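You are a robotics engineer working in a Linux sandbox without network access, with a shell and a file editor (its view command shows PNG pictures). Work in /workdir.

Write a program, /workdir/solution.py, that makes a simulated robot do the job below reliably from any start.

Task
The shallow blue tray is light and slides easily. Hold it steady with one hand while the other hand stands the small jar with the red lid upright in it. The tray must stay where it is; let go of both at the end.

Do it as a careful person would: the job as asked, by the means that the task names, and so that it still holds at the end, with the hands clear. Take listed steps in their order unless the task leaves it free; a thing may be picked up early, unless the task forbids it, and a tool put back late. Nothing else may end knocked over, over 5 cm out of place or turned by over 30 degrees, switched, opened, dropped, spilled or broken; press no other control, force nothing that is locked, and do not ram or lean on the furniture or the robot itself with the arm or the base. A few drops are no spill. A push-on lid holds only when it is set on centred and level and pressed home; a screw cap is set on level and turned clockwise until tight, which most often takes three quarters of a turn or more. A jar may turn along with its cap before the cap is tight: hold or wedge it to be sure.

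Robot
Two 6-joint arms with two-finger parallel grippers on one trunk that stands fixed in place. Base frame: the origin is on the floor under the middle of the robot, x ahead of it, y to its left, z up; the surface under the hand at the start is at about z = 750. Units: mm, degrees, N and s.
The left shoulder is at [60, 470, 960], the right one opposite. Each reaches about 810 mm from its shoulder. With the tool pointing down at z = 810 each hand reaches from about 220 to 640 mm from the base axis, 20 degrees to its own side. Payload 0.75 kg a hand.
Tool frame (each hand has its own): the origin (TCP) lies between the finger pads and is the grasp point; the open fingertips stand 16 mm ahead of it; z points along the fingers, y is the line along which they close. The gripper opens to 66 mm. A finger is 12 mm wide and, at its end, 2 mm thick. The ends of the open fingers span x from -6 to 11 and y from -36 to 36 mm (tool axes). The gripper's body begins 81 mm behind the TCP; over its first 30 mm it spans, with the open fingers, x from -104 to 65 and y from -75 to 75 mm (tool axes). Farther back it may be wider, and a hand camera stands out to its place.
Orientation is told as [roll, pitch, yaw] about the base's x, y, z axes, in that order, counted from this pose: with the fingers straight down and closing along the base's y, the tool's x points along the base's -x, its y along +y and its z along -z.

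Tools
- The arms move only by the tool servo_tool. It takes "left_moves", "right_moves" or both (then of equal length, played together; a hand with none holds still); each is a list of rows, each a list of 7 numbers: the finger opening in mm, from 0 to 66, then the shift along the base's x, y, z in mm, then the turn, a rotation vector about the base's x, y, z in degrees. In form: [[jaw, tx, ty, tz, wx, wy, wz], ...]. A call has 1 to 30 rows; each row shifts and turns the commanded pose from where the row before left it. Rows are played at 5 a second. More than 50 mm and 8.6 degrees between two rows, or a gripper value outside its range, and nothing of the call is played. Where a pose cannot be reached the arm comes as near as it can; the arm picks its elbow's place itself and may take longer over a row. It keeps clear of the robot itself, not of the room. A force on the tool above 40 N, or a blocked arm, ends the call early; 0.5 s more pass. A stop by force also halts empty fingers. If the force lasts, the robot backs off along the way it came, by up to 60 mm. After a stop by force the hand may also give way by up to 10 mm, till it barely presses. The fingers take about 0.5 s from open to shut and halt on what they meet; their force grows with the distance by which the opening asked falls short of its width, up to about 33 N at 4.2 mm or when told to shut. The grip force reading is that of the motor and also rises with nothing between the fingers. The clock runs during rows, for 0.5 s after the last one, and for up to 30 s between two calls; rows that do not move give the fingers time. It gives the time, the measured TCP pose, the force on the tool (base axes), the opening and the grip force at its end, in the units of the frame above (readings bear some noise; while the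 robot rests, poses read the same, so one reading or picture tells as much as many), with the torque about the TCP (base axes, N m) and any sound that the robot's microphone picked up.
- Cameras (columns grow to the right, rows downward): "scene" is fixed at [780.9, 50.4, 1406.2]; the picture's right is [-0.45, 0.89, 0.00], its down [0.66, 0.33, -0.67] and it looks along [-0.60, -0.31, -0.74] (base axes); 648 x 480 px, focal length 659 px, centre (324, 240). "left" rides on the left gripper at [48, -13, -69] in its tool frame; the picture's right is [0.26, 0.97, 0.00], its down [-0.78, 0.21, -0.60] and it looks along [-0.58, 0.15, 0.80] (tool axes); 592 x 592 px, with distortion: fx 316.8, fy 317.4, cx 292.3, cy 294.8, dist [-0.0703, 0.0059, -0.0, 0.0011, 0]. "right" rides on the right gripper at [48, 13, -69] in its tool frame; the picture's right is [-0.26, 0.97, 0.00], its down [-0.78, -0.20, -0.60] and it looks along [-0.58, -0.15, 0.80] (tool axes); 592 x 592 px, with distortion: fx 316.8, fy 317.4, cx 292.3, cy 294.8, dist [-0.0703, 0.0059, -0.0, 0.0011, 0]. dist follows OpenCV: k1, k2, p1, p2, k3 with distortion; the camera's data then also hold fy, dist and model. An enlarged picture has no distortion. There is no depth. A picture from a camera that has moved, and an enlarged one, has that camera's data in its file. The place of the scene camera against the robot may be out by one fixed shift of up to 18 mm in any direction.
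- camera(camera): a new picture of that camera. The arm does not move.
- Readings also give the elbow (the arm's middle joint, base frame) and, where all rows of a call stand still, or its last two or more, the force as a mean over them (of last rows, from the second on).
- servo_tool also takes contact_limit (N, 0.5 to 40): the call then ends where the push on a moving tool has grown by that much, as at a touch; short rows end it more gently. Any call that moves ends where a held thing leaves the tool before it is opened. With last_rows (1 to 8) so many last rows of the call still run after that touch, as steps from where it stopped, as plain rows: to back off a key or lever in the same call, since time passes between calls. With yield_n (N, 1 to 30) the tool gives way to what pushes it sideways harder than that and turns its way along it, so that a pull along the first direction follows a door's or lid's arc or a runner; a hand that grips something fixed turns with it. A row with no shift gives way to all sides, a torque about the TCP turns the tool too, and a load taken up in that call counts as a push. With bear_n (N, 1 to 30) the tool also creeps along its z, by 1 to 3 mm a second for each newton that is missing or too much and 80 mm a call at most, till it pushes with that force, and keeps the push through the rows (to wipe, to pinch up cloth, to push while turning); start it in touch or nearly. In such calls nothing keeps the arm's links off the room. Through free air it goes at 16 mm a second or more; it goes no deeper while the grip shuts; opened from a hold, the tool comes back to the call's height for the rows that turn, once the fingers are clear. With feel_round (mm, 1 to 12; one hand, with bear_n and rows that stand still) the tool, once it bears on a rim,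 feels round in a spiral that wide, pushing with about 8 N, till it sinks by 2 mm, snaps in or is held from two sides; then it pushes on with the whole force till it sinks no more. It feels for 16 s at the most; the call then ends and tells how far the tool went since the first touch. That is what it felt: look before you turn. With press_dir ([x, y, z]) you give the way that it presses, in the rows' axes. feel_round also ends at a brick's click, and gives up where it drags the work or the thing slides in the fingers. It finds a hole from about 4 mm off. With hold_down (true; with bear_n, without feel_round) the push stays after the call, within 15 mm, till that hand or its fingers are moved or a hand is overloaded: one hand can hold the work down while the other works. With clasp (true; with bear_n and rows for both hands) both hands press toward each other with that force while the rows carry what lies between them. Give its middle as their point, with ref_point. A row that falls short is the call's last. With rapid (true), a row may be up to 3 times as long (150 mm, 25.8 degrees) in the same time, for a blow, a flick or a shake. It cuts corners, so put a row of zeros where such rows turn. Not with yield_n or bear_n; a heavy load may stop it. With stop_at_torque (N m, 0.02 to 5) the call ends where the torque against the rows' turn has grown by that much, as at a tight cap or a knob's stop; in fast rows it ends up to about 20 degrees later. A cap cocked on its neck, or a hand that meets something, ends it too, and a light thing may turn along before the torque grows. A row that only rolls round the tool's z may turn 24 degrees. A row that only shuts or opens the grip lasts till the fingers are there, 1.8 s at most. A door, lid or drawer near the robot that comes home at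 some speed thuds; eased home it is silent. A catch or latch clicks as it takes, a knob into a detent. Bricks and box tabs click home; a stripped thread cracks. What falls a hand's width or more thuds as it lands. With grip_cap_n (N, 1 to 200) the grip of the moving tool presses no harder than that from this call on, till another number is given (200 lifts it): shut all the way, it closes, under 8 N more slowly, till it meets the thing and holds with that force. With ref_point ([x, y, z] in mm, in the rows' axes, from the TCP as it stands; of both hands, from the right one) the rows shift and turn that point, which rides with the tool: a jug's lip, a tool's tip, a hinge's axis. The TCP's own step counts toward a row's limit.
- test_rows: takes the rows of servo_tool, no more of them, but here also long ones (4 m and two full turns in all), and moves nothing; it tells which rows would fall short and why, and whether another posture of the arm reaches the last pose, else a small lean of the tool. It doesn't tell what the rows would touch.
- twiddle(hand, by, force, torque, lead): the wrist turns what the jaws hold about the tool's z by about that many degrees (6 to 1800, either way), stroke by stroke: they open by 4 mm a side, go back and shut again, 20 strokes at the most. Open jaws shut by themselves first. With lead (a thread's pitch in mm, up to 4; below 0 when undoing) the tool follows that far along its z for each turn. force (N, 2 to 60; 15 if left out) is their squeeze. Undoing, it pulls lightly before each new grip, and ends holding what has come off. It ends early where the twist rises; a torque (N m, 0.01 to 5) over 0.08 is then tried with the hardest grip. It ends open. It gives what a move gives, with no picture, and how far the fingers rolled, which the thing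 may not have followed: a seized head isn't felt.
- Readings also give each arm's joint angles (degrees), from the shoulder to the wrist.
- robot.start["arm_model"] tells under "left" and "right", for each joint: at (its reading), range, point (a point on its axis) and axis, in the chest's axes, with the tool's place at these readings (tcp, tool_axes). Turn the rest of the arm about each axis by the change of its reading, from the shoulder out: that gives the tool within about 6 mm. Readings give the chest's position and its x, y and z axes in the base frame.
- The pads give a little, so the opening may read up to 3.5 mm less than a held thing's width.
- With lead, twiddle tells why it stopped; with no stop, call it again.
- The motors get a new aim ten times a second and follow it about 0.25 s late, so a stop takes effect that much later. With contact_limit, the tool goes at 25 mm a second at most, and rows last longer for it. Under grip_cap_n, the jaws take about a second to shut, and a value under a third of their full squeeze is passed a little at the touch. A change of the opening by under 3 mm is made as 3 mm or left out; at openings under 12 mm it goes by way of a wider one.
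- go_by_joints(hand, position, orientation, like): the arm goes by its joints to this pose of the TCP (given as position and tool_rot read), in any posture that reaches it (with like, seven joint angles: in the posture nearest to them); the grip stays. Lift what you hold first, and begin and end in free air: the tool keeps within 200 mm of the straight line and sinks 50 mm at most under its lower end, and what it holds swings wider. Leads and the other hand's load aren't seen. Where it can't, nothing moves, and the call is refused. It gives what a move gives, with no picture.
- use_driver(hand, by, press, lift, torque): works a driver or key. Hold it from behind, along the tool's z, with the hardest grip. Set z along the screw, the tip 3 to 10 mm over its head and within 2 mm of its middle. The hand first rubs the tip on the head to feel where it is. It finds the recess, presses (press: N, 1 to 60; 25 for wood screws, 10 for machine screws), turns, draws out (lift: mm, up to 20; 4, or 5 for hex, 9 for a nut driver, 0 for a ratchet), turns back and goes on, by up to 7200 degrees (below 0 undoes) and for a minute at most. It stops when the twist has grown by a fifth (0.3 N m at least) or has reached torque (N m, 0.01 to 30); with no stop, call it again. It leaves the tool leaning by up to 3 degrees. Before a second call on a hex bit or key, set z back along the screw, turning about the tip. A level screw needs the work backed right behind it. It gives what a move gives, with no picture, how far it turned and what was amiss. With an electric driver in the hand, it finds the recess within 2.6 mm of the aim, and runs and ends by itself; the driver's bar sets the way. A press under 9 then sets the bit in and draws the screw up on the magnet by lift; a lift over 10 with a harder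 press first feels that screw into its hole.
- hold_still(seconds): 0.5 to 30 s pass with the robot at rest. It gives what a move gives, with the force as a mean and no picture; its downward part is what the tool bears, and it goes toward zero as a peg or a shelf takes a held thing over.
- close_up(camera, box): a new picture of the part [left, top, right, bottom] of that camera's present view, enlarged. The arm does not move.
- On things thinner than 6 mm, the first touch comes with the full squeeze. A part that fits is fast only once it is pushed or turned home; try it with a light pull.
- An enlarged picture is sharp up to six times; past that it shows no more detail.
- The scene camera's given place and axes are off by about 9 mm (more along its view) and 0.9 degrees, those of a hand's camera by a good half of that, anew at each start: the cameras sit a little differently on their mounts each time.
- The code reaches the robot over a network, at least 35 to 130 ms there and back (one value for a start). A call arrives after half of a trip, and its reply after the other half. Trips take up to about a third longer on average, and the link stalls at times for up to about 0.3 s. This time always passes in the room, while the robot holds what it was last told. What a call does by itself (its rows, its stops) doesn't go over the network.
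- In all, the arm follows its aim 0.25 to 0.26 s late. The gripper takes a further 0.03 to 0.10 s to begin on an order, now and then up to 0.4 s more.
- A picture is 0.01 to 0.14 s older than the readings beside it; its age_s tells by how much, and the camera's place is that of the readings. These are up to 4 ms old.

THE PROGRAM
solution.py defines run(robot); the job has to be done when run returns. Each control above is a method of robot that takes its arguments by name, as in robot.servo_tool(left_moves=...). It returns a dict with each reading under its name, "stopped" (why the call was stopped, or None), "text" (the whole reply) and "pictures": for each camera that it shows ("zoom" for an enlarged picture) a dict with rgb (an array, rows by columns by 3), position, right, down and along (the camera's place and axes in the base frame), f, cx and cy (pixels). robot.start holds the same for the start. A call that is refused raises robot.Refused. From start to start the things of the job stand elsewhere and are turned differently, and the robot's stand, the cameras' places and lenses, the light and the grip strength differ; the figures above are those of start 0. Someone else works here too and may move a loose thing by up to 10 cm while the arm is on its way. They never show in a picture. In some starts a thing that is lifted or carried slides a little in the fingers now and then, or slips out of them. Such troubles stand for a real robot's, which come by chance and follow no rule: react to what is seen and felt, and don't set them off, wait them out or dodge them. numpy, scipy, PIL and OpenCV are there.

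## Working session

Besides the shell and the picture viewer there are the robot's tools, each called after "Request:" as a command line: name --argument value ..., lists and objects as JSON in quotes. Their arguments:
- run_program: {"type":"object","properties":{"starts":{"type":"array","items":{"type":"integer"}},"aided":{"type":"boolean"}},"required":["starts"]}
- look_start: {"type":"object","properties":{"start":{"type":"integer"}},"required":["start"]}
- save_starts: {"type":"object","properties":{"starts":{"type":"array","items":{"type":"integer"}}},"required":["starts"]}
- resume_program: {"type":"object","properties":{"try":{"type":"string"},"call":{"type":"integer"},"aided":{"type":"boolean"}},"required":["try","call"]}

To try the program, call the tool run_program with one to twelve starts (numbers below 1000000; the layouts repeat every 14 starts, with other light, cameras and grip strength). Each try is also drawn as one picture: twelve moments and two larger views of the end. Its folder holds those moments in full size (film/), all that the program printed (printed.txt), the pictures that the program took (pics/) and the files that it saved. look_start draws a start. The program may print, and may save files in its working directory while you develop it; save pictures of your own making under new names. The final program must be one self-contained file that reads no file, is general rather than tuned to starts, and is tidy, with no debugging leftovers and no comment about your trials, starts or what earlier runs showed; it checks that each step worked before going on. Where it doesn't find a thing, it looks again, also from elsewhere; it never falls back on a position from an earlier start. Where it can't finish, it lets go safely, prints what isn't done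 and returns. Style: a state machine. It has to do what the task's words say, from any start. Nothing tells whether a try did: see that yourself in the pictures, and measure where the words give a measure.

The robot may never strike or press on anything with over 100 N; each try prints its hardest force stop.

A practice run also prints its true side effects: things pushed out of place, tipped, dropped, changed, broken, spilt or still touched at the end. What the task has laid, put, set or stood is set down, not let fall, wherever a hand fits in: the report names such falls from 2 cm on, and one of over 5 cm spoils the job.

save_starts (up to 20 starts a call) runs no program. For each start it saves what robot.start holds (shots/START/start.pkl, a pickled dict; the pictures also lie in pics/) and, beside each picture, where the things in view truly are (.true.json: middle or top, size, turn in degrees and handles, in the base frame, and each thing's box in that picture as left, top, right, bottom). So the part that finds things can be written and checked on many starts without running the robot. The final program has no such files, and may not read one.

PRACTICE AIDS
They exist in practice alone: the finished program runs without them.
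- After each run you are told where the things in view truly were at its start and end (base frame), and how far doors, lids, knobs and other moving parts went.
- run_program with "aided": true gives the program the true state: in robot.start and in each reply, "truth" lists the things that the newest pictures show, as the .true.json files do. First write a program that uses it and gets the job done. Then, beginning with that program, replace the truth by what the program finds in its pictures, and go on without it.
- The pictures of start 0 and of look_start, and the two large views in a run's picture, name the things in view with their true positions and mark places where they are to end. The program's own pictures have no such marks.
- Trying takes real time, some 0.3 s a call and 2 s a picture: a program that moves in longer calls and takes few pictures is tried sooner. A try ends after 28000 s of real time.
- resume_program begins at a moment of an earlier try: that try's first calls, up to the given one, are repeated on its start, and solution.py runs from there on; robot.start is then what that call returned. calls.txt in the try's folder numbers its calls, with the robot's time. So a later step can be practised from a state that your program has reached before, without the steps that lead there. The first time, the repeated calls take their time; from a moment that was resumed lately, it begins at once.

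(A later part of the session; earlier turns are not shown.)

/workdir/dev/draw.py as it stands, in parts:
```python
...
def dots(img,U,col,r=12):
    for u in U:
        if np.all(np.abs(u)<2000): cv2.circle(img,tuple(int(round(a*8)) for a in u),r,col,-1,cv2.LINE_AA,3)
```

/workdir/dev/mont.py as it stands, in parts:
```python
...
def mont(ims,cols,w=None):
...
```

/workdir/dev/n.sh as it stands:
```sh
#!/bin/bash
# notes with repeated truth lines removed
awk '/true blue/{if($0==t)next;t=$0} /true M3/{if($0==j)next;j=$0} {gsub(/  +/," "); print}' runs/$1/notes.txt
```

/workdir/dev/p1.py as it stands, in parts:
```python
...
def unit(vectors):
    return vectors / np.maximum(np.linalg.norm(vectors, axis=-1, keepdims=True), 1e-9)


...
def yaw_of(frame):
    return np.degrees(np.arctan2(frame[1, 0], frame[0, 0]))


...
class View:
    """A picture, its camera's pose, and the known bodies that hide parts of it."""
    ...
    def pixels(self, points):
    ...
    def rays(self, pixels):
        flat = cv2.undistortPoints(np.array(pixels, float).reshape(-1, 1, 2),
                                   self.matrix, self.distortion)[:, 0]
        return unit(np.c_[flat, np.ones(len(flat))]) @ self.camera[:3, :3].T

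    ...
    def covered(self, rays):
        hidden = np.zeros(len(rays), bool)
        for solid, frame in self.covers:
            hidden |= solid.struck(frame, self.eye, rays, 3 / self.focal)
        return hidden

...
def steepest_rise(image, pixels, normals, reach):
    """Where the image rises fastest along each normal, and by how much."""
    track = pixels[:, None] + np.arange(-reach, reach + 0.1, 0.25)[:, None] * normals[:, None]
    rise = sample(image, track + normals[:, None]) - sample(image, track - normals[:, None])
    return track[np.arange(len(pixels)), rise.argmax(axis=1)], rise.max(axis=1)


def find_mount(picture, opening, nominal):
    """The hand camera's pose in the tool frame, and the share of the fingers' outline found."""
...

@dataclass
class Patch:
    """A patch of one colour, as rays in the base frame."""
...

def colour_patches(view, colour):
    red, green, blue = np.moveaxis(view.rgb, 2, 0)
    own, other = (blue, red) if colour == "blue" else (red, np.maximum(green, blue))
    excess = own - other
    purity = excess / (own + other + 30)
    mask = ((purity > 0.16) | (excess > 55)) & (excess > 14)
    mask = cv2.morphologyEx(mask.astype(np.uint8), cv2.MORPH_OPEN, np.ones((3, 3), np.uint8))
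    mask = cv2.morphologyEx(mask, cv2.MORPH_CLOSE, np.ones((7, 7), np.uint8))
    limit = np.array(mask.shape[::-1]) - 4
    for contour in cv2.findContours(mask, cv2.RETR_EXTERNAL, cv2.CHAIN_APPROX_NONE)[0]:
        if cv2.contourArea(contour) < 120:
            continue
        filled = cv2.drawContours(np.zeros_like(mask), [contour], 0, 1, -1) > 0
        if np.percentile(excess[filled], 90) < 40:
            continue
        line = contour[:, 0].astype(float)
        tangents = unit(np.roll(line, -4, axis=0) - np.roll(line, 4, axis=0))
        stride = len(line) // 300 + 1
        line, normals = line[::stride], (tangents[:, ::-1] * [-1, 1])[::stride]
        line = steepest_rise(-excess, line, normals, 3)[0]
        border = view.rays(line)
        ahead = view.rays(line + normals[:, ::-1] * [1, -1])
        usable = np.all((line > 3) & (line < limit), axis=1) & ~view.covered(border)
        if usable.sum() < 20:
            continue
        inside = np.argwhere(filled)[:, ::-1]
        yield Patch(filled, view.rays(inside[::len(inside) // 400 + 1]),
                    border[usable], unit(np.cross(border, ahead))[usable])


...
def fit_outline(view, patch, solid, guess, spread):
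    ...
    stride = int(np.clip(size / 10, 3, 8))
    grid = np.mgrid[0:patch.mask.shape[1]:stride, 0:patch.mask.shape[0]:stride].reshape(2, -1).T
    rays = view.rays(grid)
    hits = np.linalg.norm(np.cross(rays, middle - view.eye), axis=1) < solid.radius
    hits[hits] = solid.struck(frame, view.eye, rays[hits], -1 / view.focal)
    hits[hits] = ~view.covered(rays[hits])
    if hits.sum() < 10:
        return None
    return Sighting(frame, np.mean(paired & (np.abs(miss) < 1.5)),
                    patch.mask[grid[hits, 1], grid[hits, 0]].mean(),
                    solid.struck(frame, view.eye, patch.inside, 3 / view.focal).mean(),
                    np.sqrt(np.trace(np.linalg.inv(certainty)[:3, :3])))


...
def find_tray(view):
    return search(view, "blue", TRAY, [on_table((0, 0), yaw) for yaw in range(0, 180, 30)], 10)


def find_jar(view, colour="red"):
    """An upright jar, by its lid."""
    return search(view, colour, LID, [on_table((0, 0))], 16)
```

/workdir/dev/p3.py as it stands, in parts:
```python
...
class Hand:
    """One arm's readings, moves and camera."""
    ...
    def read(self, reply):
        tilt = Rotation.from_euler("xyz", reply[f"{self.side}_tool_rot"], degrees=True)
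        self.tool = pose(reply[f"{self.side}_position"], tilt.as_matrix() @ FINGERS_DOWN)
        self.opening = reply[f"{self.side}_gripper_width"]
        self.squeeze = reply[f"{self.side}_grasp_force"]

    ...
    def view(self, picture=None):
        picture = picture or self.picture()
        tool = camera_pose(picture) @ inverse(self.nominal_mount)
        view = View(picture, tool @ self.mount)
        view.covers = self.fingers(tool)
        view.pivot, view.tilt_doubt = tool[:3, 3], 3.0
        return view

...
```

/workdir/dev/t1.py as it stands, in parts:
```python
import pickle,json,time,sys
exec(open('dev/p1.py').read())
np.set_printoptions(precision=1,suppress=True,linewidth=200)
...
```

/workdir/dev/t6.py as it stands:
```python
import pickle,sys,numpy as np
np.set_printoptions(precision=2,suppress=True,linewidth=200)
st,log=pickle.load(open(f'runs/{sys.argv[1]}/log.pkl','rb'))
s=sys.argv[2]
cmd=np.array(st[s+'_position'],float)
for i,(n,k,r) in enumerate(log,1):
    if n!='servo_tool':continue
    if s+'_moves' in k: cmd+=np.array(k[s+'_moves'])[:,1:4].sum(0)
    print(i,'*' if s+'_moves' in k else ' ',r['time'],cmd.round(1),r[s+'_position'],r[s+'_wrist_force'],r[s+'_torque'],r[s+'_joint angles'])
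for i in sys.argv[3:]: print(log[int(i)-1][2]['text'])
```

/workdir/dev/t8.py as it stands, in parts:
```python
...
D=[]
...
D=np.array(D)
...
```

View /workdir/dev/t.png

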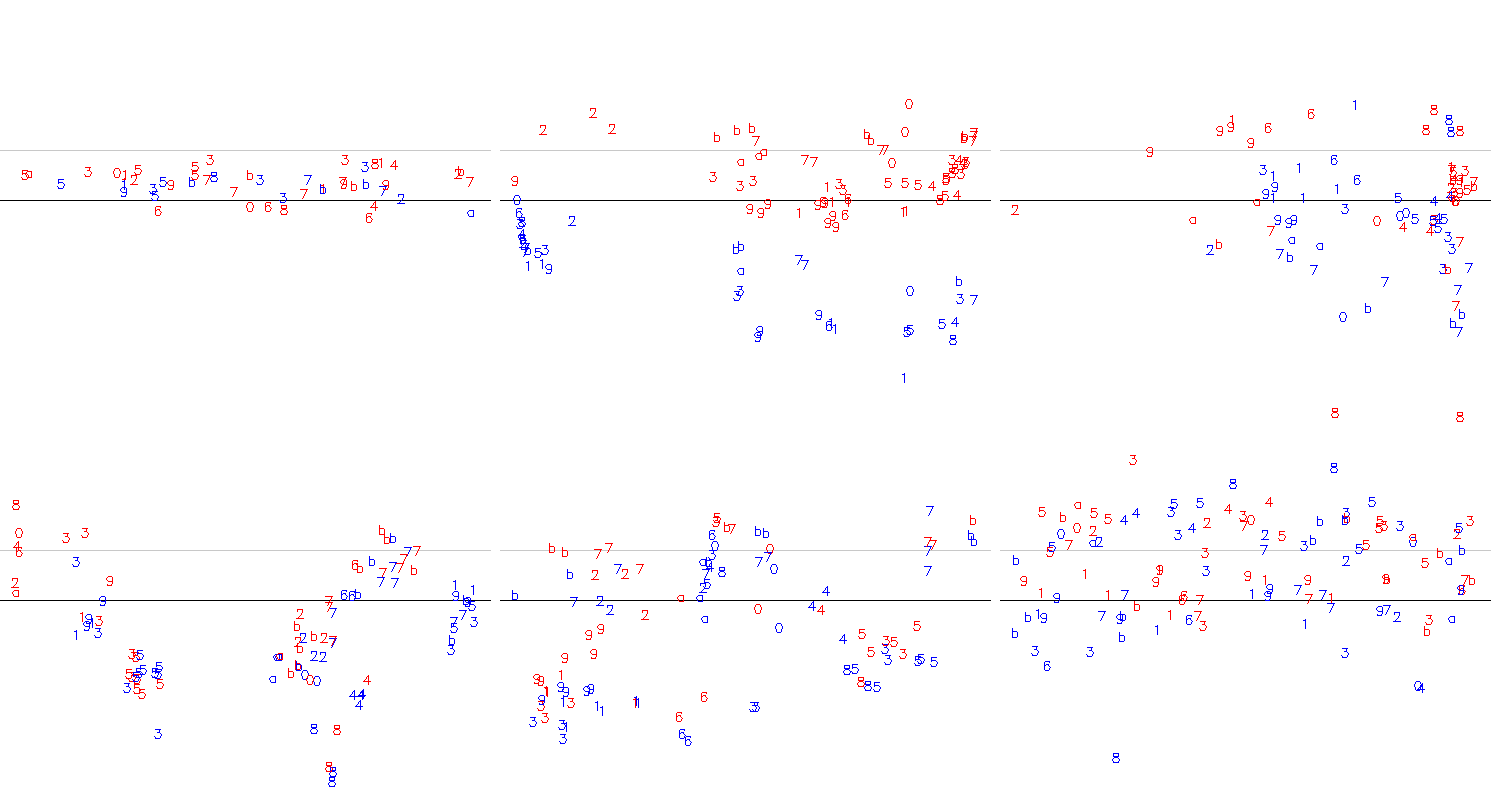

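```bash
cd /workdir; for s in 3 5; do python3 dev/t6.py 006_start$s left | awk 'NR>4 && (NR%3==0 || /\*/)' | cut -c1-170; dev/n.sh 006_start$s | sed -n '/STAND_JAR/,$p' | grep -v ' see \|^grip' | cut -c1-150; done
```

```text
10 * 18.1 [462.7 128.4 778.1] [463.0, 130.0, 783.9] [3.7, -1.9, 4.9] [0.18, 0.3, -0.16] [32.0, 44.7, 0.0, 78.2, 27.2, 55.2, -91.7]
11 * 19.2 [461.  128.  777.3] [461.3, 130.3, 780.9] [-3.4, 2.3, 3.5] [-0.14, -0.25, 0.15] [32.1, 44.9, 0.0, 78.4, 27.2, 55.0, -91.6]
13 * 20.8 [461.  128.  777.3] [461.0, 130.3, 780.6] [0.9, 1.1, 5.0] [0.11, 0.11, -0.12] [32.1, 44.9, 0.0, 78.4, 27.2, 55.0, -91.6]
16   24.9 [461.  128.  777.3] [461.0, 130.2, 780.5] [0.8, 0.9, 6.4] [0.11, 0.05, -0.05] [32.1, 44.9, 0.0, 78.5, 27.3, 55.0, -91.6]
20   29.0 [461.  128.  777.3] [461.0, 130.1, 780.5] [0.1, -0.3, 6.0] [0.07, -0.04, -0.01] [32.1, 44.9, 0.0, 78.5, 27.3, 55.0, -91.6]
24   32.7 [461.  128.  777.3] [461.0, 130.1, 780.5] [0.5, 0.9, 5.6] [0.12, -0.03, -0.06] [32.1, 45.0, 0.0, 78.5, 27.3, 55.0, -91.6]
30   37.3 [461.  128.  777.3] [460.9, 130.0, 780.5] [0.8, 0.2, 5.1] [0.03, -0.04, 0.02] [32.1, 45.0, 0.0, 78.5, 27.3, 55.0, -91.6]
34   41.7 [461.  128.  777.3] [460.9, 130.0, 780.5] [0.1, 0.0, 5.7] [0.1, -0.06, -0.05] [32.1, 45.0, 0.0, 78.5, 27.3, 54.9, -91.6]
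38   46.3 [461.  128.  777.3] [460.9, 129.9, 780.5] [-0.5, 0.4, 5.5] [0.04, -0.03, -0.01] [32.1, 45.0, 0.0, 78.5, 27.3, 54.9, -91.6]
41   49.9 [461.  128.  777.3] [460.9, 129.9, 780.5] [1.0, 0.7, 5.7] [0.03, -0.04, -0.03] [32.1, 45.0, 0.0, 78.5, 27.4, 54.9, -91.6]
45   54.0 [461.  128.  777.3] [460.8, 129.8, 780.5] [0.4, 0.2, 4.4] [0.04, -0.06, -0.03] [32.1, 45.0, 0.0, 78.5, 27.4, 54.9, -91.6]
49   57.3 [461.  128.  777.3] [460.8, 129.8, 780.5] [0.1, 2.0, 4.8] [0.03, -0.02, -0.04] [32.1, 45.0, 0.0, 78.5, 27.4, 54.9, -91.6]
53   61.7 [461.  128.  777.3] [460.8, 129.8, 780.5] [0.3, 0.8, 5.2] [0.04, -0.03, -0.01] [32.1, 45.0, 0.0, 78.5, 27.4, 54.9, -91.6]
57 * 68.7 [461.  128.  777.3] [461.0, 129.6, 780.4] [8.1, -5.3, -0.6] [0.05, 0.38, -0.04] [32.1, 45.0, 0.0, 78.5, 27.4, 54.9, -91.6]
58 * 70.8 [461.  128.  881.9] [455.2, 133.2, 862.6] [-2.2, 1.3, -8.3] [-0.22, -0.3, 0.14] [32.1, 37.3, 0.0, 75.2, 24.1, 67.2, -85.0]
59 * 72.2 [461.  128.  881.9] [455.9, 133.4, 863.7] [-1.8, 1.8, -8.2] [-0.16, -0.2, 0.11] [32.1, 37.3, 0.0, 75.0, 23.8, 67.3, -84.9]
STATE STAND_JAR
 true M3 parts jar [383.0, 136.0, 814.0] -46.00 4
seat miss [ 9.93 -6.2 34.87]
 mv 38 t 46.30 r 3 0.00 [-8.1 6.7 6.2 0.3 -2. 2.4] -> [368.8, 151.4, 831.9] [-2.0, -42.7, 45.4] w 44.80 F [4.3, 12.4, 1.3] 
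 mv 39 t 47.50 r 3 0.00 [-2.1 2.4 5.5 0.7 -0.5 0.6] -> [366.1, 152.6, 828.1] [-1.8, -43.1, 46.1] w 44.80 F [2.4, 3.7, -3.2] 
 mv 40 t 48.70 r 3 0.00 [ 0. 1.4 8.6 0.4 -0.4 -0.1] -> [365.9, 152.4, 830.1] [-2.1, -42.7, 46.0] w 44.80 F [-1.9, -9.2, -5.3] 
 mv 41 t 49.90 r 3 0.00 [ 0.2 1.6 7. 0.7 -0.5 0.1] -> [365.7, 154.4, 833.4] [-2.3, -43.2, 46.4] w 44.80 F [-0.7, 0.5, -5.3] 
 true M3 parts jar [374.0, 145.0, 816.0] -43.00 2
seat miss [-0.36 0.06 37.56]
 mv 43 t 51.60 r 5 0.00 [ 1.3 -0.7 -25.5 0.6 -0.3 -0.1] -> [368.1, 158.4, 833.2] [-1.0, -45.8, 45.3] w 44.80 F [2.1, 8.1, 3.4] 
 mv 44 t 52.80 r 3 0.00 [ -0.7 -2.9 -19.8 -1.5 0.7 0.1] -> [366.0, 156.3, 818.7] [-1.3, -45.0, 45.7] w 44.80 F [-0.2, 0.9, 4.5] 
 mv 45 t 54.00 r 3 0.00 [ 1. -1.2 -8.2 -0.9 0.4 -0.1] -> [365.5, 153.2, 806.3] [-1.9, -43.6, 46.2] w 44.80 F [-9.1, -23.9, 3.5] 
 true M3 parts jar [375.0, 144.0, 789.0] -43.00 1
 mv 47 t 55.40 r 3 0.00 [ 0. 0. -5.2 0. 0. 0. ] -> [365.7, 152.3, 800.1] [-2.3, -43.3, 46.4] w 44.80 F [-6.9, -18.5, 5.7] 
down 3.72
 mv 48 t 56.40 r 2 0.00 [ 0. 0. -3. 0. 0. 0.] -> [365.9, 152.6, 797.2] [-2.3, -43.3, 46.4] w 44.80 F [-8.1, -20.4, 6.2] 
down 0.82
 mv 49 t 57.30 r 2 0.00 [ 0. 0. -3. 0. 0. 0.] -> [366.5, 153.3, 796.7] [-2.1, -43.5, 46.3] w 44.80 F [-6.0, -15.2, 6.2] 
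down 0.28
 mv 50 t 58.30 r 2 0.00 [ 0. 0. -3. 0. 0. 0.] -> [366.9, 154.2, 796.5] [-2.0, -43.9, 46.2] w 44.80 F [-5.3, -13.2, 7.7] 
down 0.05
 true M3 parts jar [376.0, 144.0, 779.0] -43.00 1
STATE FIND_JAR
 mv 52 t 59.70 r 2 62.00 [0. 0. 0. 0. 0. 0.] -> [367.1, 154.4, 795.5] [-1.9, -44.2, 46.1] w 61.80 F [0.7, 2.2, 5.3] 
 mv 53 t 61.70 r 7 62.00 [ 0. 0. 89.5 0. 0. 0. ] -> [365.4, 151.2, 848.4] [-3.3, -41.1, 47.2] w 61.80 F [0.5, 0.2, -7.9] 
 mv 54 t 62.90 r 2 66.00 [0. 0. 0. 0. 0. 0.] -> [365.9, 151.5, 850.7] [-3.4, -41.3, 47.2] w 65.90 F [3.8, 8.5, -7.6] 
 true M3 parts jar [376.0, 144.0, 779.0] -43.00 0
STATE RELEASE_TRAY
 mv 56 t 67.00 r 17 66.00 [ 73.9 -382.1 228.9 9.9 -17.6 -44.6] -> [445.7, -219.8, 1105.6] [0.9, -63.9, -0.1] w 65.90 F [9.0, 11.2, 0.6] 
 mv 57 t 68.70 l 2 16.00 [0. 0. 0. 0. 0. 0.] -> [461.0, 129.6, 780.4] [-0.9, -22.6, -107.9] w 16.30 F [8.1, -5.3, -0.6] 
 mv 58 t 70.80 l 8 16.00 [ 0. 0. 104.6 0. 0. 0. ] -> [455.2, 133.2, 862.6] [-3.7, -22.0, -107.0] w 16.30 F [-2.2, 1.3, -8.3] 
 mv 59 t 72.20 l 2 66.00 [0. 0. 0. 0. 0. 0.] -> [455.9, 133.4, 863.7] [-3.5, -21.8, -107.1] w 65.50 F [-1.8, 1.8, -8.2] 
STATE CHECK
 true blue motor tray [393.0, 138.0, 767.0] 163.00 0
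 true M3 parts jar [374.0, 145.0, 779.0] -43.00 0
10 * 16.9 [428.9 193.6 774.8] [427.6, 194.0, 779.4] [4.7, -3.4, 5.9] [0.25, 0.35, -0.12] [33.2, 35.4, 0.0, 94.7, 11.3, 48.4, 94.1]
12 * 18.5 [428.9 193.6 774.8] [427.5, 194.1, 778.9] [4.8, -1.9, 7.0] [0.09, 0.49, -0.11] [33.2, 35.4, 0.0, 94.8, 11.4, 48.3, 94.1]
17   24.3 [428.9 193.6 774.8] [427.5, 194.1, 778.9] [2.6, -0.8, 7.3] [0.17, 0.34, -0.07] [33.2, 35.4, 0.0, 94.9, 11.4, 48.2, 94.1]
22   30.4 [428.9 193.6 774.8] [427.4, 194.3, 778.8] [1.5, -1.5, 6.5] [0.08, 0.18, -0.06] [33.2, 35.3, 0.0, 94.9, 11.4, 48.1, 94.1]
26   35.5 [428.9 193.6 774.8] [427.4, 194.3, 778.8] [2.0, -0.5, 6.5] [0.1, 0.2, -0.09] [33.2, 35.3, 0.0, 95.0, 11.4, 48.1, 94.1]
31   40.4 [428.9 193.6 774.8] [427.4, 194.3, 778.8] [0.3, -1.0, 6.6] [0.03, 0.15, -0.02] [33.2, 35.3, 0.0, 95.0, 11.4, 48.1, 94.1]
34   44.1 [428.9 193.6 774.8] [427.4, 194.3, 778.8] [1.0, 0.4, 5.9] [0.06, 0.12, 0.01] [33.2, 35.3, 0.0, 95.0, 11.4, 48.1, 94.1]
38   48.2 [428.9 193.6 774.8] [427.4, 194.3, 778.8] [0.4, 0.9, 6.1] [0.07, 0.12, -0.01] [33.2, 35.3, 0.0, 95.0, 11.5, 48.0, 94.1]
42   51.7 [428.9 193.6 774.8] [427.4, 194.3, 778.8] [0.9, 0.6, 6.5] [0.02, 0.12, -0.05] [33.2, 35.3, 0.0, 95.0, 11.5, 48.0, 94.1]
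46   57.2 [428.9 193.6 774.8] [427.1, 194.1, 778.8] [0.3, 0.2, 6.6] [0.07, 0.09, 0.01] [33.2, 35.3, 0.0, 95.0, 11.5, 48.0, 94.1]
50 * 64.0 [428.9 193.6 774.8] [427.5, 193.9, 778.7] [6.1, -4.0, 0.0] [0.18, 0.4, -0.07] [33.2, 35.3, 0.0, 95.1, 11.5, 47.8, 94.1]
51 * 66.4 [428.9 193.6 881.1] [421.6, 197.2, 864.5] [-3.2, 1.2, -8.8] [-0.32, -0.33, 0.04] [33.3, 26.8, 0.0, 90.8, 9.6, 63.4, 97.3]
52 * 67.9 [428.9 193.6 881.1] [422.4, 197.1, 865.5] [-0.2, -0.8, -8.5] [-0.2, -0.23, 0.1] [33.3, 26.7, 0.0, 90.7, 9.6, 63.4, 97.3]
STATE STAND_JAR
 true M3 parts jar [361.0, 164.0, 819.0] -43.00 2
seat miss [ 3.22 10.6 41.82]
 mv 31 t 40.40 r 3 0.00 [ 7.7 -5.7 0.7 0.5 0.9 1.6] -> [372.0, 151.6, 824.2] [0.3, -45.2, 50.0] w 45.00 F [3.0, 13.0, 0.5] 
 mv 32 t 41.60 r 3 0.00 [ 2.7 -1.5 6. 0.5 0.1 0.2] -> [373.8, 148.6, 821.1] [0.4, -44.7, 49.8] w 45.00 F [3.5, 9.8, -3.8] 
 mv 33 t 42.80 r 3 0.00 [ 1.3 0.9 8.5 0.7 -0.2 0.3] -> [374.2, 148.1, 819.3] [0.9, -44.6, 50.0] w 45.00 F [8.4, 24.5, -7.7] 
 mv 34 t 44.10 r 3 0.00 [ 1. 1.3 9.9 0.6 -0.4 -0.1] -> [374.6, 148.7, 822.8] [1.0, -44.9, 50.0] w 45.00 F [5.6, 14.0, -9.6] 
 true M3 parts jar [370.0, 157.0, 811.0] -41.00 0
seat miss [ 1.02 -1.47 32.22]
 mv 36 t 45.80 r 4 0.00 [ -2.1 -0.4 -20.2 0.1 0.3 -1.6] -> [378.4, 149.9, 826.6] [1.8, -46.7, 47.5] w 45.00 F [6.6, 13.6, -0.2] 
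 mv 37 t 47.00 r 3 0.00 [ -4.5 -0.4 -18.9 -1.3 0.9 0.3] -> [374.0, 150.4, 818.4] [1.8, -46.1, 47.8] w 45.00 F [-5.6, -14.6, 5.3] 
 mv 38 t 48.20 r 3 0.00 [ -1. -0.8 -12.3 -1. 0.5 0. ] -> [372.1, 149.0, 804.5] [1.3, -44.9, 48.4] w 45.00 F [-7.4, -24.2, 6.0] 
 true M3 parts jar [367.0, 157.0, 792.0] -42.00 0
 mv 40 t 49.70 r 3 0.00 [ 0. 0. -6.8 0. 0. 0. ] -> [372.0, 148.5, 798.3] [1.5, -44.7, 48.0] w 45.00 F [-3.5, -10.6, 5.8] 
down 6.97
 mv 41 t 50.70 r 2 0.00 [ 0. 0. -3.5 0. 0. 0. ] -> [371.9, 147.9, 793.7] [1.4, -44.6, 48.0] w 45.00 F [-6.3, -18.2, 7.2] 
down 2.38
 mv 42 t 51.70 r 2 0.00 [ 0. 0. -3. 0. 0. 0.] -> [371.8, 148.0, 791.6] [1.4, -44.6, 48.1] w 45.00 F [-7.0, -20.5, 7.8] 
down 0.27
 mv 43 t 52.80 r 2 0.00 [ 0. 0. -3. 0. 0. 0.] -> [372.2, 149.1, 791.5] [1.5, -44.9, 48.0] w 45.00 F [-6.8, -19.6, 8.5] 
down 0.17
 true M3 parts jar [367.0, 157.0, 779.0] -42.00 0
STATE FIND_JAR
 mv 45 t 55.00 r 2 62.00 [0. 0. 0. 0. 0. 0.] -> [372.2, 149.6, 791.7] [1.9, -45.0, 47.6] w 61.70 F [3.4, 9.7, 0.2] 
 mv 46 t 57.20 r 8 62.00 [ 0. 0. 93.3 0. 0. 0. ] -> [370.3, 145.2, 847.4] [0.2, -42.1, 49.0] w 61.70 F [-0.2, -1.3, -9.4] 
 mv 47 t 58.50 r 2 66.00 [0. 0. 0. 0. 0. 0.] -> [370.7, 145.9, 849.3] [0.2, -42.3, 48.9] w 65.70 F [0.4, -0.8, -8.5] 
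STATE RELEASE_TRAY
 mv 49 t 62.60 r 16 66.00 [ 69.3 -376.8 230.7 7.9 -17.5 -49.1] -> [444.3, -216.7, 1106.9] [0.2, -64.3, 0.7] w 65.70 F [10.7, 13.3, 1.0] 
 mv 50 t 64.00 l 2 16.00 [0. 0. 0. 0. 0. 0.] -> [427.5, 193.9, 778.7] [-0.6, 8.8, 68.4] w 16.10 F [6.1, -4.0, 0.0] 
 mv 51 t 66.40 l 9 16.00 [ 0. 0. 106.3 0. 0. 0. ] -> [421.6, 197.2, 864.5] [2.4, 8.2, 68.6] w 16.10 F [-3.2, 1.2, -8.8] 
 mv 52 t 67.90 l 2 66.00 [0. 0. 0. 0. 0. 0.] -> [422.4, 197.1, 865.5] [2.2, 8.2, 68.6] w 66.00 F [-0.2, -0.8, -8.5] 
STATE CHECK
 true blue motor tray [371.0, 175.0, 767.0] -108.00 0
 true M3 parts jar [364.0, 158.0, 779.0] -41.00 0
```

```bash
cd /workdir; cat >> dev/t8.py <<'EOF'
print('reversal pairs')
for j in range(6):
    d=D[:,:,j];ok=(abs(d[:,1])>.35)&(d[:,1]*d[:,2]>0);idx=np.flatnonzero(ok);R=[];S=[]
    for a,b in zip(idx,idx[1:]):
        if d[a,0]==d[b,0] and np.abs(D[a+1:b+1,1,:].sum(0)).max()<22:
            (R if d[a,1]*d[b,1]<0 else S).append(((d[b,3]-d[a,3])*np.sign(d[b,1]),D[b,4,1]))
    R=np.array(R);S=np.array(S);print(j,len(R),np.percentile(R[:,0],[10,25,50,75,90]),'same',np.percentile(S[:,0],[10,50,90]))
    if j==1: print(R[np.argsort(R[:,1])].T)
EOF
python3 dev/t8.py 'runs/006_*' | sed -n '/reversal/,$p'
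```

```text
reversal pairs
0 9 [0.16 0.23 0.25 0.39 0.45] same [-0.12 -0.04  0.08]
1 23 [2.09 2.4  2.54 2.93 3.36] same [-0.21  0.    0.28]
[[ 1.84  2.2   2.36  2.39  2.54  2.06  2.47  1.89  2.54  2.54  2.41  3.39  2.9   3.56  2.94  2.48  2.92  2.81  3.42  3.23  2.92  2.64  3.13]
 [ 5.55  7.58  7.59  7.6   7.83  8.37  8.54  8.55  8.67  8.74  8.93  9.58  9.65  9.65  9.67 10.03 10.04 10.09 10.18 10.2  10.25 10.26 10.43]]
2 33 [-0.21  0.39  0.59  1.09  1.34] same [-0.61 -0.18  0.41]
3 36 [-0.35 -0.1   0.2   0.49  0.67] same [-0.48 -0.02  0.5 ]
4 35 [-0.16  0.03  0.34  0.68  0.82] same [-0.44 -0.09  0.32]
5 45 [-0.27 -0.07  0.36  0.59  0.76] same [-0.54 -0.07  0.38]
```

```bash
cd /workdir; grep -h ' see ' runs/006_*/notes.txt | awk '{q=$(NF-3)*$(NF-2)*$(NF-1); if ($NF=="None") q=0; printf "%s %.1f\n",$3,q}' | sort | uniq -c; cat > dev/t9.py <<'EOF'
import pickle,sys,glob
for f in('p1','p2','p3','draw','mont'):exec(open(f'dev/{f}.py').read())
np.set_printoptions(precision=2,suppress=True,linewidth=200)
def note(*a):pass
class R:pass
def load(run):
    st,log=pickle.load(open(f'runs/{run}/log.pkl','rb'));r=R();r.start=st
    H={s:Hand(r,s) for s in('left','right')};done=set();V={}
    for i,(n,k,rep) in enumerate(log,1):
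        if n=='servo_tool':
            for h in H.values():h.read(rep)
        if n=='camera':
            c=k['camera'];p=rep['pictures'][c]
            if c=='scene':V[i]=View(p);continue
            if c not in done:
                m,q=find_mount(p,H[c].opening,H[c].nominal_mount)
                if q>.7: H[c].mount=m;done.add(c)
                continue
            V[i]=H[c].view(p)
    return V
if __name__=='__main__':
    ims=[]
    for a in sys.argv[1:]:
        run,i,col=a.split(':');v=load(run)[int(i)];im=v.rgb[...,::-1].astype(np.uint8).copy()
        for k,pa in enumerate(colour_patches(v,col)): dots(im,v.pixels(v.eye+100*pa.border),[(0,255,0),(0,255,255),(255,0,255),(255,255,0)][k%4],8)
        ims.append(im)
    cv2.imwrite('dev/t.png',mont(ims,3))
EOF
grep ' see ' runs/006_*/notes.txt | awk '{q=$(NF-3)*$(NF-2)*$(NF-1); if ($NF=="None") q=0; if(q<0.68) print $1,$3,$4,q}'
```

```text
      2 jar 0.0
      1 jar 0.5
      2 jar 0.7
      1 jar 0.8
     10 jar 0.9
     56 jar 1.0
      1 tray 0.0
      3 tray 0.5
      6 tray 0.6
      2 tray 0.7
      7 tray 0.8
     10 tray 0.9
     16 tray 1.0
runs/006_start0/notes.txt: 43 tray 0.504
runs/006_start1/notes.txt: 11 tray 0.62
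runs/006_start1/notes.txt: 17 tray 0.62
runs/006_start1/notes.txt: 22 jar 0.5115
runs/006_start1/notes.txt: 56 jar 0
runs/006_start2/notes.txt: 7 tray 0.5632
runs/006_start2/notes.txt: 9 tray 0.5394
runs/006_start2/notes.txt: 11 tray 0.6643
runs/006_start2/notes.txt: 13 tray 0.6298
runs/006_start2/notes.txt: 51 tray 0.60368
runs/006_start2/notes.txt: 57 tray 0
runs/006_start3/notes.txt: 9 tray 0.487692
runs/006_start3/notes.txt: 12 tray 0.571136
runs/006_start5/notes.txt: 53 jar 0
```

```bash
cd /workdir; python3 dev/t9.py 006_start0:43:blue 006_start1:11:blue 006_start1:22:red 006_start1:56:red 006_start2:7:blue 006_start2:9:blue 006_start2:57:blue 006_start3:9:blue 006_start5:53:red
```

```text
(no output)
```

View /workdir/dev/t.png

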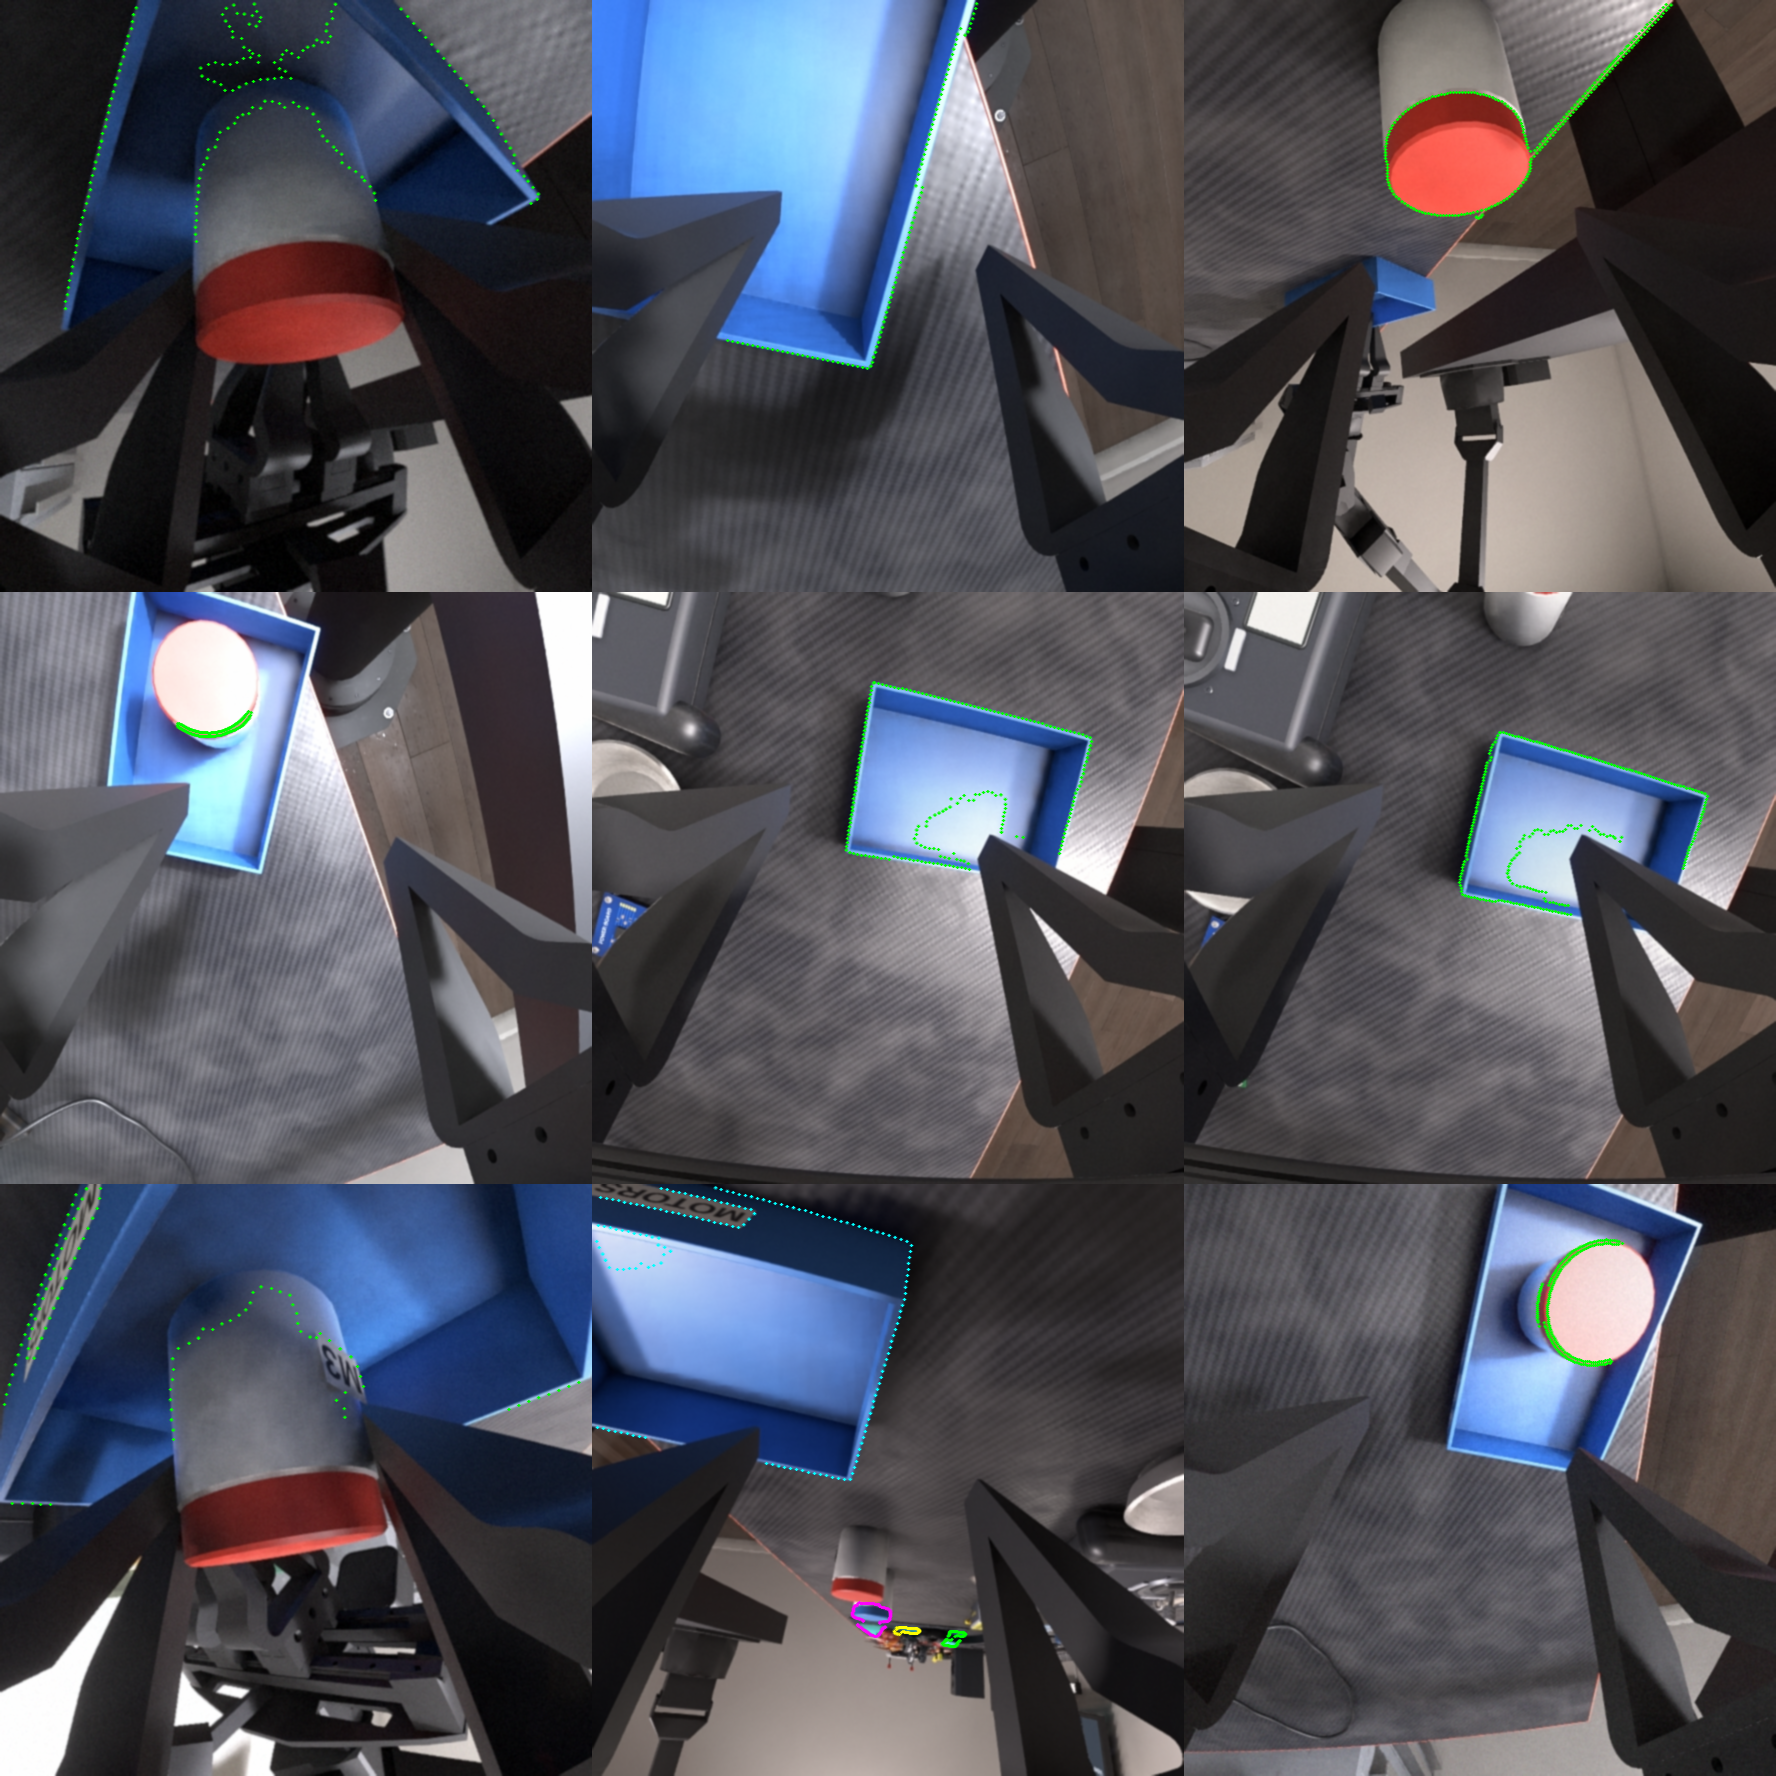

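```bash
cd /workdir; python3 - <<'EOF'
s=open('dev/p1.py').read()
a=s.index('def colour_patches('); b=s.index('@dataclass\nclass Sighting')
s=s[:a]+'''def trace_patch(view, contour, excess):
    """The patch within a contour.  Borders made by glare, labels and covers are left out."""
    mask = cv2.drawContours(np.zeros(excess.shape, np.uint8), [contour], 0, 1, -1) > 0
    if np.percentile(excess[mask], 95) < 40:
        return None
    line = contour[:, 0].astype(float)
    tangents = unit(np.roll(line, -4, axis=0) - np.roll(line, 4, axis=0))
    stride = len(line) // 300 + 1
    line, tangents = line[::stride], tangents[::stride]
    hull = cv2.convexHull(contour)
    usable = np.array([cv2.pointPolygonTest(hull, tuple(point), True) < 9 for point in line])
    line = steepest_rise(-excess, line, tangents[:, ::-1] * [-1, 1], 3)[0]
    border = view.rays(line)
    outward = unit(np.cross(border, view.rays(line + tangents)))
    usable &= np.all((line > 3) & (line < np.array(mask.shape[::-1]) - 4), axis=1)
    usable &= ~view.covered(border)
    if usable.sum() < 20:
        return None
    inside = np.argwhere(mask)[:, ::-1]
    return Patch(mask, view.rays(inside[::len(inside) // 400 + 1]), border[usable], outward[usable])


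def colour_patches(view, colour):
    """Patches of red or blue, taken strictly, as usual, and with what glare has bleached."""
    red, green, blue = np.moveaxis(view.rgb, 2, 0)
    own, other = (blue, red) if colour == "blue" else (red, np.maximum(green, blue))
    excess = own - other
    purity = excess / (own + other + 30)
    usual = ((purity > 0.16) | (excess > 55)) & (excess > 14)
    patches = []
    for mask in (usual & (purity > 0.27), usual, usual | ((own > 200) & (excess > 12))):
        mask = cv2.morphologyEx(mask.astype(np.uint8), cv2.MORPH_OPEN, np.ones((3, 3), np.uint8))
        mask = cv2.morphologyEx(mask, cv2.MORPH_CLOSE, np.ones((7, 7), np.uint8))
        contours = cv2.findContours(mask, cv2.RETR_EXTERNAL, cv2.CHAIN_APPROX_NONE)[0]
        patches += [trace_patch(view, contour, excess)
                    for contour in contours if cv2.contourArea(contour) > 120]
    return [patch for patch in patches if patch]


'''+s[b:]
s=s.replace("np.mean(paired & (np.abs(miss) < 1.5))","np.mean(paired & (np.abs(miss) < 1.2 + size / 150))")
open('dev/p1.py','w').write(s)
EOF
cat > dev/t10.py <<'EOF'
exec(open('dev/t9.py').read().split("if __name__")[0])
import time
for a in sys.argv[1:]:
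    run,i,col=a.split(':');v=load(run)[int(i)];t=time.time()
    s=find_tray(v) if col=='blue' else find_jar(v)
    print(a,s and (s.frame[:3,3],round(yaw_of(s.frame),1),np.array([s.matched,s.filled,s.contained,s.doubt])),round(time.time()-t,2))
EOF
python3 dev/t10.py 006_start1:11:blue 006_start1:22:red 006_start1:56:red 006_start2:7:blue 006_start2:9:blue 006_start3:9:blue 006_start5:53:red;  python3 dev/t1.py $(seq 0 19) | awk -F'|' '{o=$1; for(i=2;i<=4;i++){n=split($i,a," "); if(n>3){e=sqrt(a[1]^2+a[2]^2); match($i,/q[0-9.]+/); o=o sprintf(" | %3.0f %s",e,substr($i,RSTART,RLENGTH))} else o=o " |          "}; printf "%s%s",o,(NR%3?"   ":"\n")}'
```

```text
006_start1:11:blue None 0.12
006_start1:22:red (array([318.93, -92.61, 749.7 ]), np.float64(-2.5), array([1.  , 1.  , 1.  , 0.37])) 0.04
006_start1:56:red None 0.04
006_start2:7:blue (array([495.9 ,  19.75, 756.37]), np.float64(12.4), array([0.85, 1.  , 1.  , 0.68])) 0.13
006_start2:9:blue (array([494.11,  17.97, 756.98]), np.float64(12.1), array([0.9 , 1.  , 1.  , 0.75])) 0.17
006_start3:9:blue (array([396.65, 140.71, 752.15]), np.float64(-18.3), array([0.89, 0.95, 0.93, 1.66])) 0.35
006_start5:53:red (array([363.66, 161.84, 752.55]), np.float64(3.1), array([0.84, 0.99, 1.  , 0.64])) 0.06
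0 scene       |  21 q0.97 |  13 q1.00 |  13 q1.00   0 left  0.98  |  27 q0.98 |           |             0 right 0.34  |           |  30 q1.00 |  25 q1.00
1 scene       |  21 q0.99 |  19 q1.00 |             1 left  0.45  |  11 q0.98 |           |             1 right 0.95  |  10 q0.99 |  13 q1.00 |  15 q0.99
2 scene       |  16 q0.98 |  16 q1.00 |  14 q1.00   2 left  0.58  |           |           |             2 right 0.94  |   6 q0.99 |   1 q1.00 |   7 q1.00
3 scene       |  15 q0.99 |  16 q1.00 |  23 q1.00   3 left  0.92  |   6 q0.98 |   7 q0.96 |             3 right 0.98  |           |  11 q1.00 |  14 q1.00
4 scene       |  12 q0.90 |  12 q0.99 |  16 q1.00   4 left  0.97  |   8 q0.99 |           |             4 right 0.81  |  15 q0.97 |   9 q1.00 |   9 q1.00
5 scene       |  34 q0.95 |  36 q1.00 |  37 q1.00   5 left  0.58  |   9 q0.93 |           |             5 right 0.98  |   5 q0.99 |   7 q1.00 |   8 q1.00
6 scene       |   5 q0.99 |   7 q1.00 |   9 q1.00   6 left  0.89  |  15 q0.85 |  12 q1.00 |             6 right 0.81  |  12 q1.00 |  13 q1.00 |  15 q1.00
7 scene       |   9 q0.96 |  10 q1.00 |  10 q1.00   7 left  0.52  |  28 q0.82 |           |             7 right 0.29  |  24 q1.00 |  17 q1.00 |  17 q1.00
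8 scene       |   7 q1.00 |  14 q1.00 |  15 q1.00   8 left  0.89  |   6 q0.99 |           |             8 right 0.85  |  11 q0.98 |  10 q1.00 |  12 q1.00
9 scene       |  25 q0.96 |  15 q1.00 |  17 q0.98   9 left  0.39  |  15 q0.99 |           |             9 right 0.92  |  13 q0.99 |  10 q1.00 |   9 q1.00
10 scene       |  24 q0.99 |  19 q1.00 |  19 q1.00   10 left  0.89  |  18 q0.99 |           |             10 right 0.84  |  28 q0.99 |  15 q1.00 |  14 q1.00
11 scene       |  13 q0.95 |  10 q1.00 |             11 left  0.79  |  18 q0.98 |           |             11 right 0.90  |           |  12 q1.00 |  11 q0.99
12 scene       |  13 q0.95 |  12 q0.99 |  11 q1.00   12 left  0.53  |  19 q0.99 |           |             12 right 0.98  |           |           |   4 q1.00
13 scene       |  12 q0.97 |  13 q0.94 |  13 q0.94   13 left  0.90  |  21 q0.86 |  22 q1.00 |             13 right 0.90  |   7 q0.99 |  13 q1.00 |  17 q1.00
14 scene       |  14 q0.99 |  14 q1.00 |  17 q0.98   14 left  0.97  |  24 q0.99 |           |             14 right 0.69  |           |   7 q1.00 |   6 q1.00
15 scene       |  11 q0.98 |   9 q1.00 |   6 q1.00   15 left  0.44  |   8 q0.95 |           |             15 right 0.95  |           |  10 q1.00 |  11 q0.90
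16 scene       |   8 q0.86 |   9 q1.00 |   8 q1.00   16 left  0.68  |   7 q0.97 |           |             16 right 0.92  |   6 q0.99 |   2 q1.00 |   7 q1.00
17 scene       |  14 q0.98 |  15 q1.00 |  23 q0.98   17 left  0.77  |   8 q0.99 |   9 q1.00 |             17 right 0.90  |           |  10 q1.00 |  13 q0.99
18 scene       |  22 q0.88 |  16 q0.98 |  20 q1.00   18 left  0.98  |   8 q0.86 |           |             18 right 0.90  |  20 q0.89 |  15 q1.00 |  10 q1.00
19 scene       |  25 q0.97 |  31 q1.00 |  33 q0.84   19 left  0.55  |   7 q0.88 |   7 q0.96 |             19 right 0.92  |   8 q1.00 |   8 q1.00 |   9 q1.00
```

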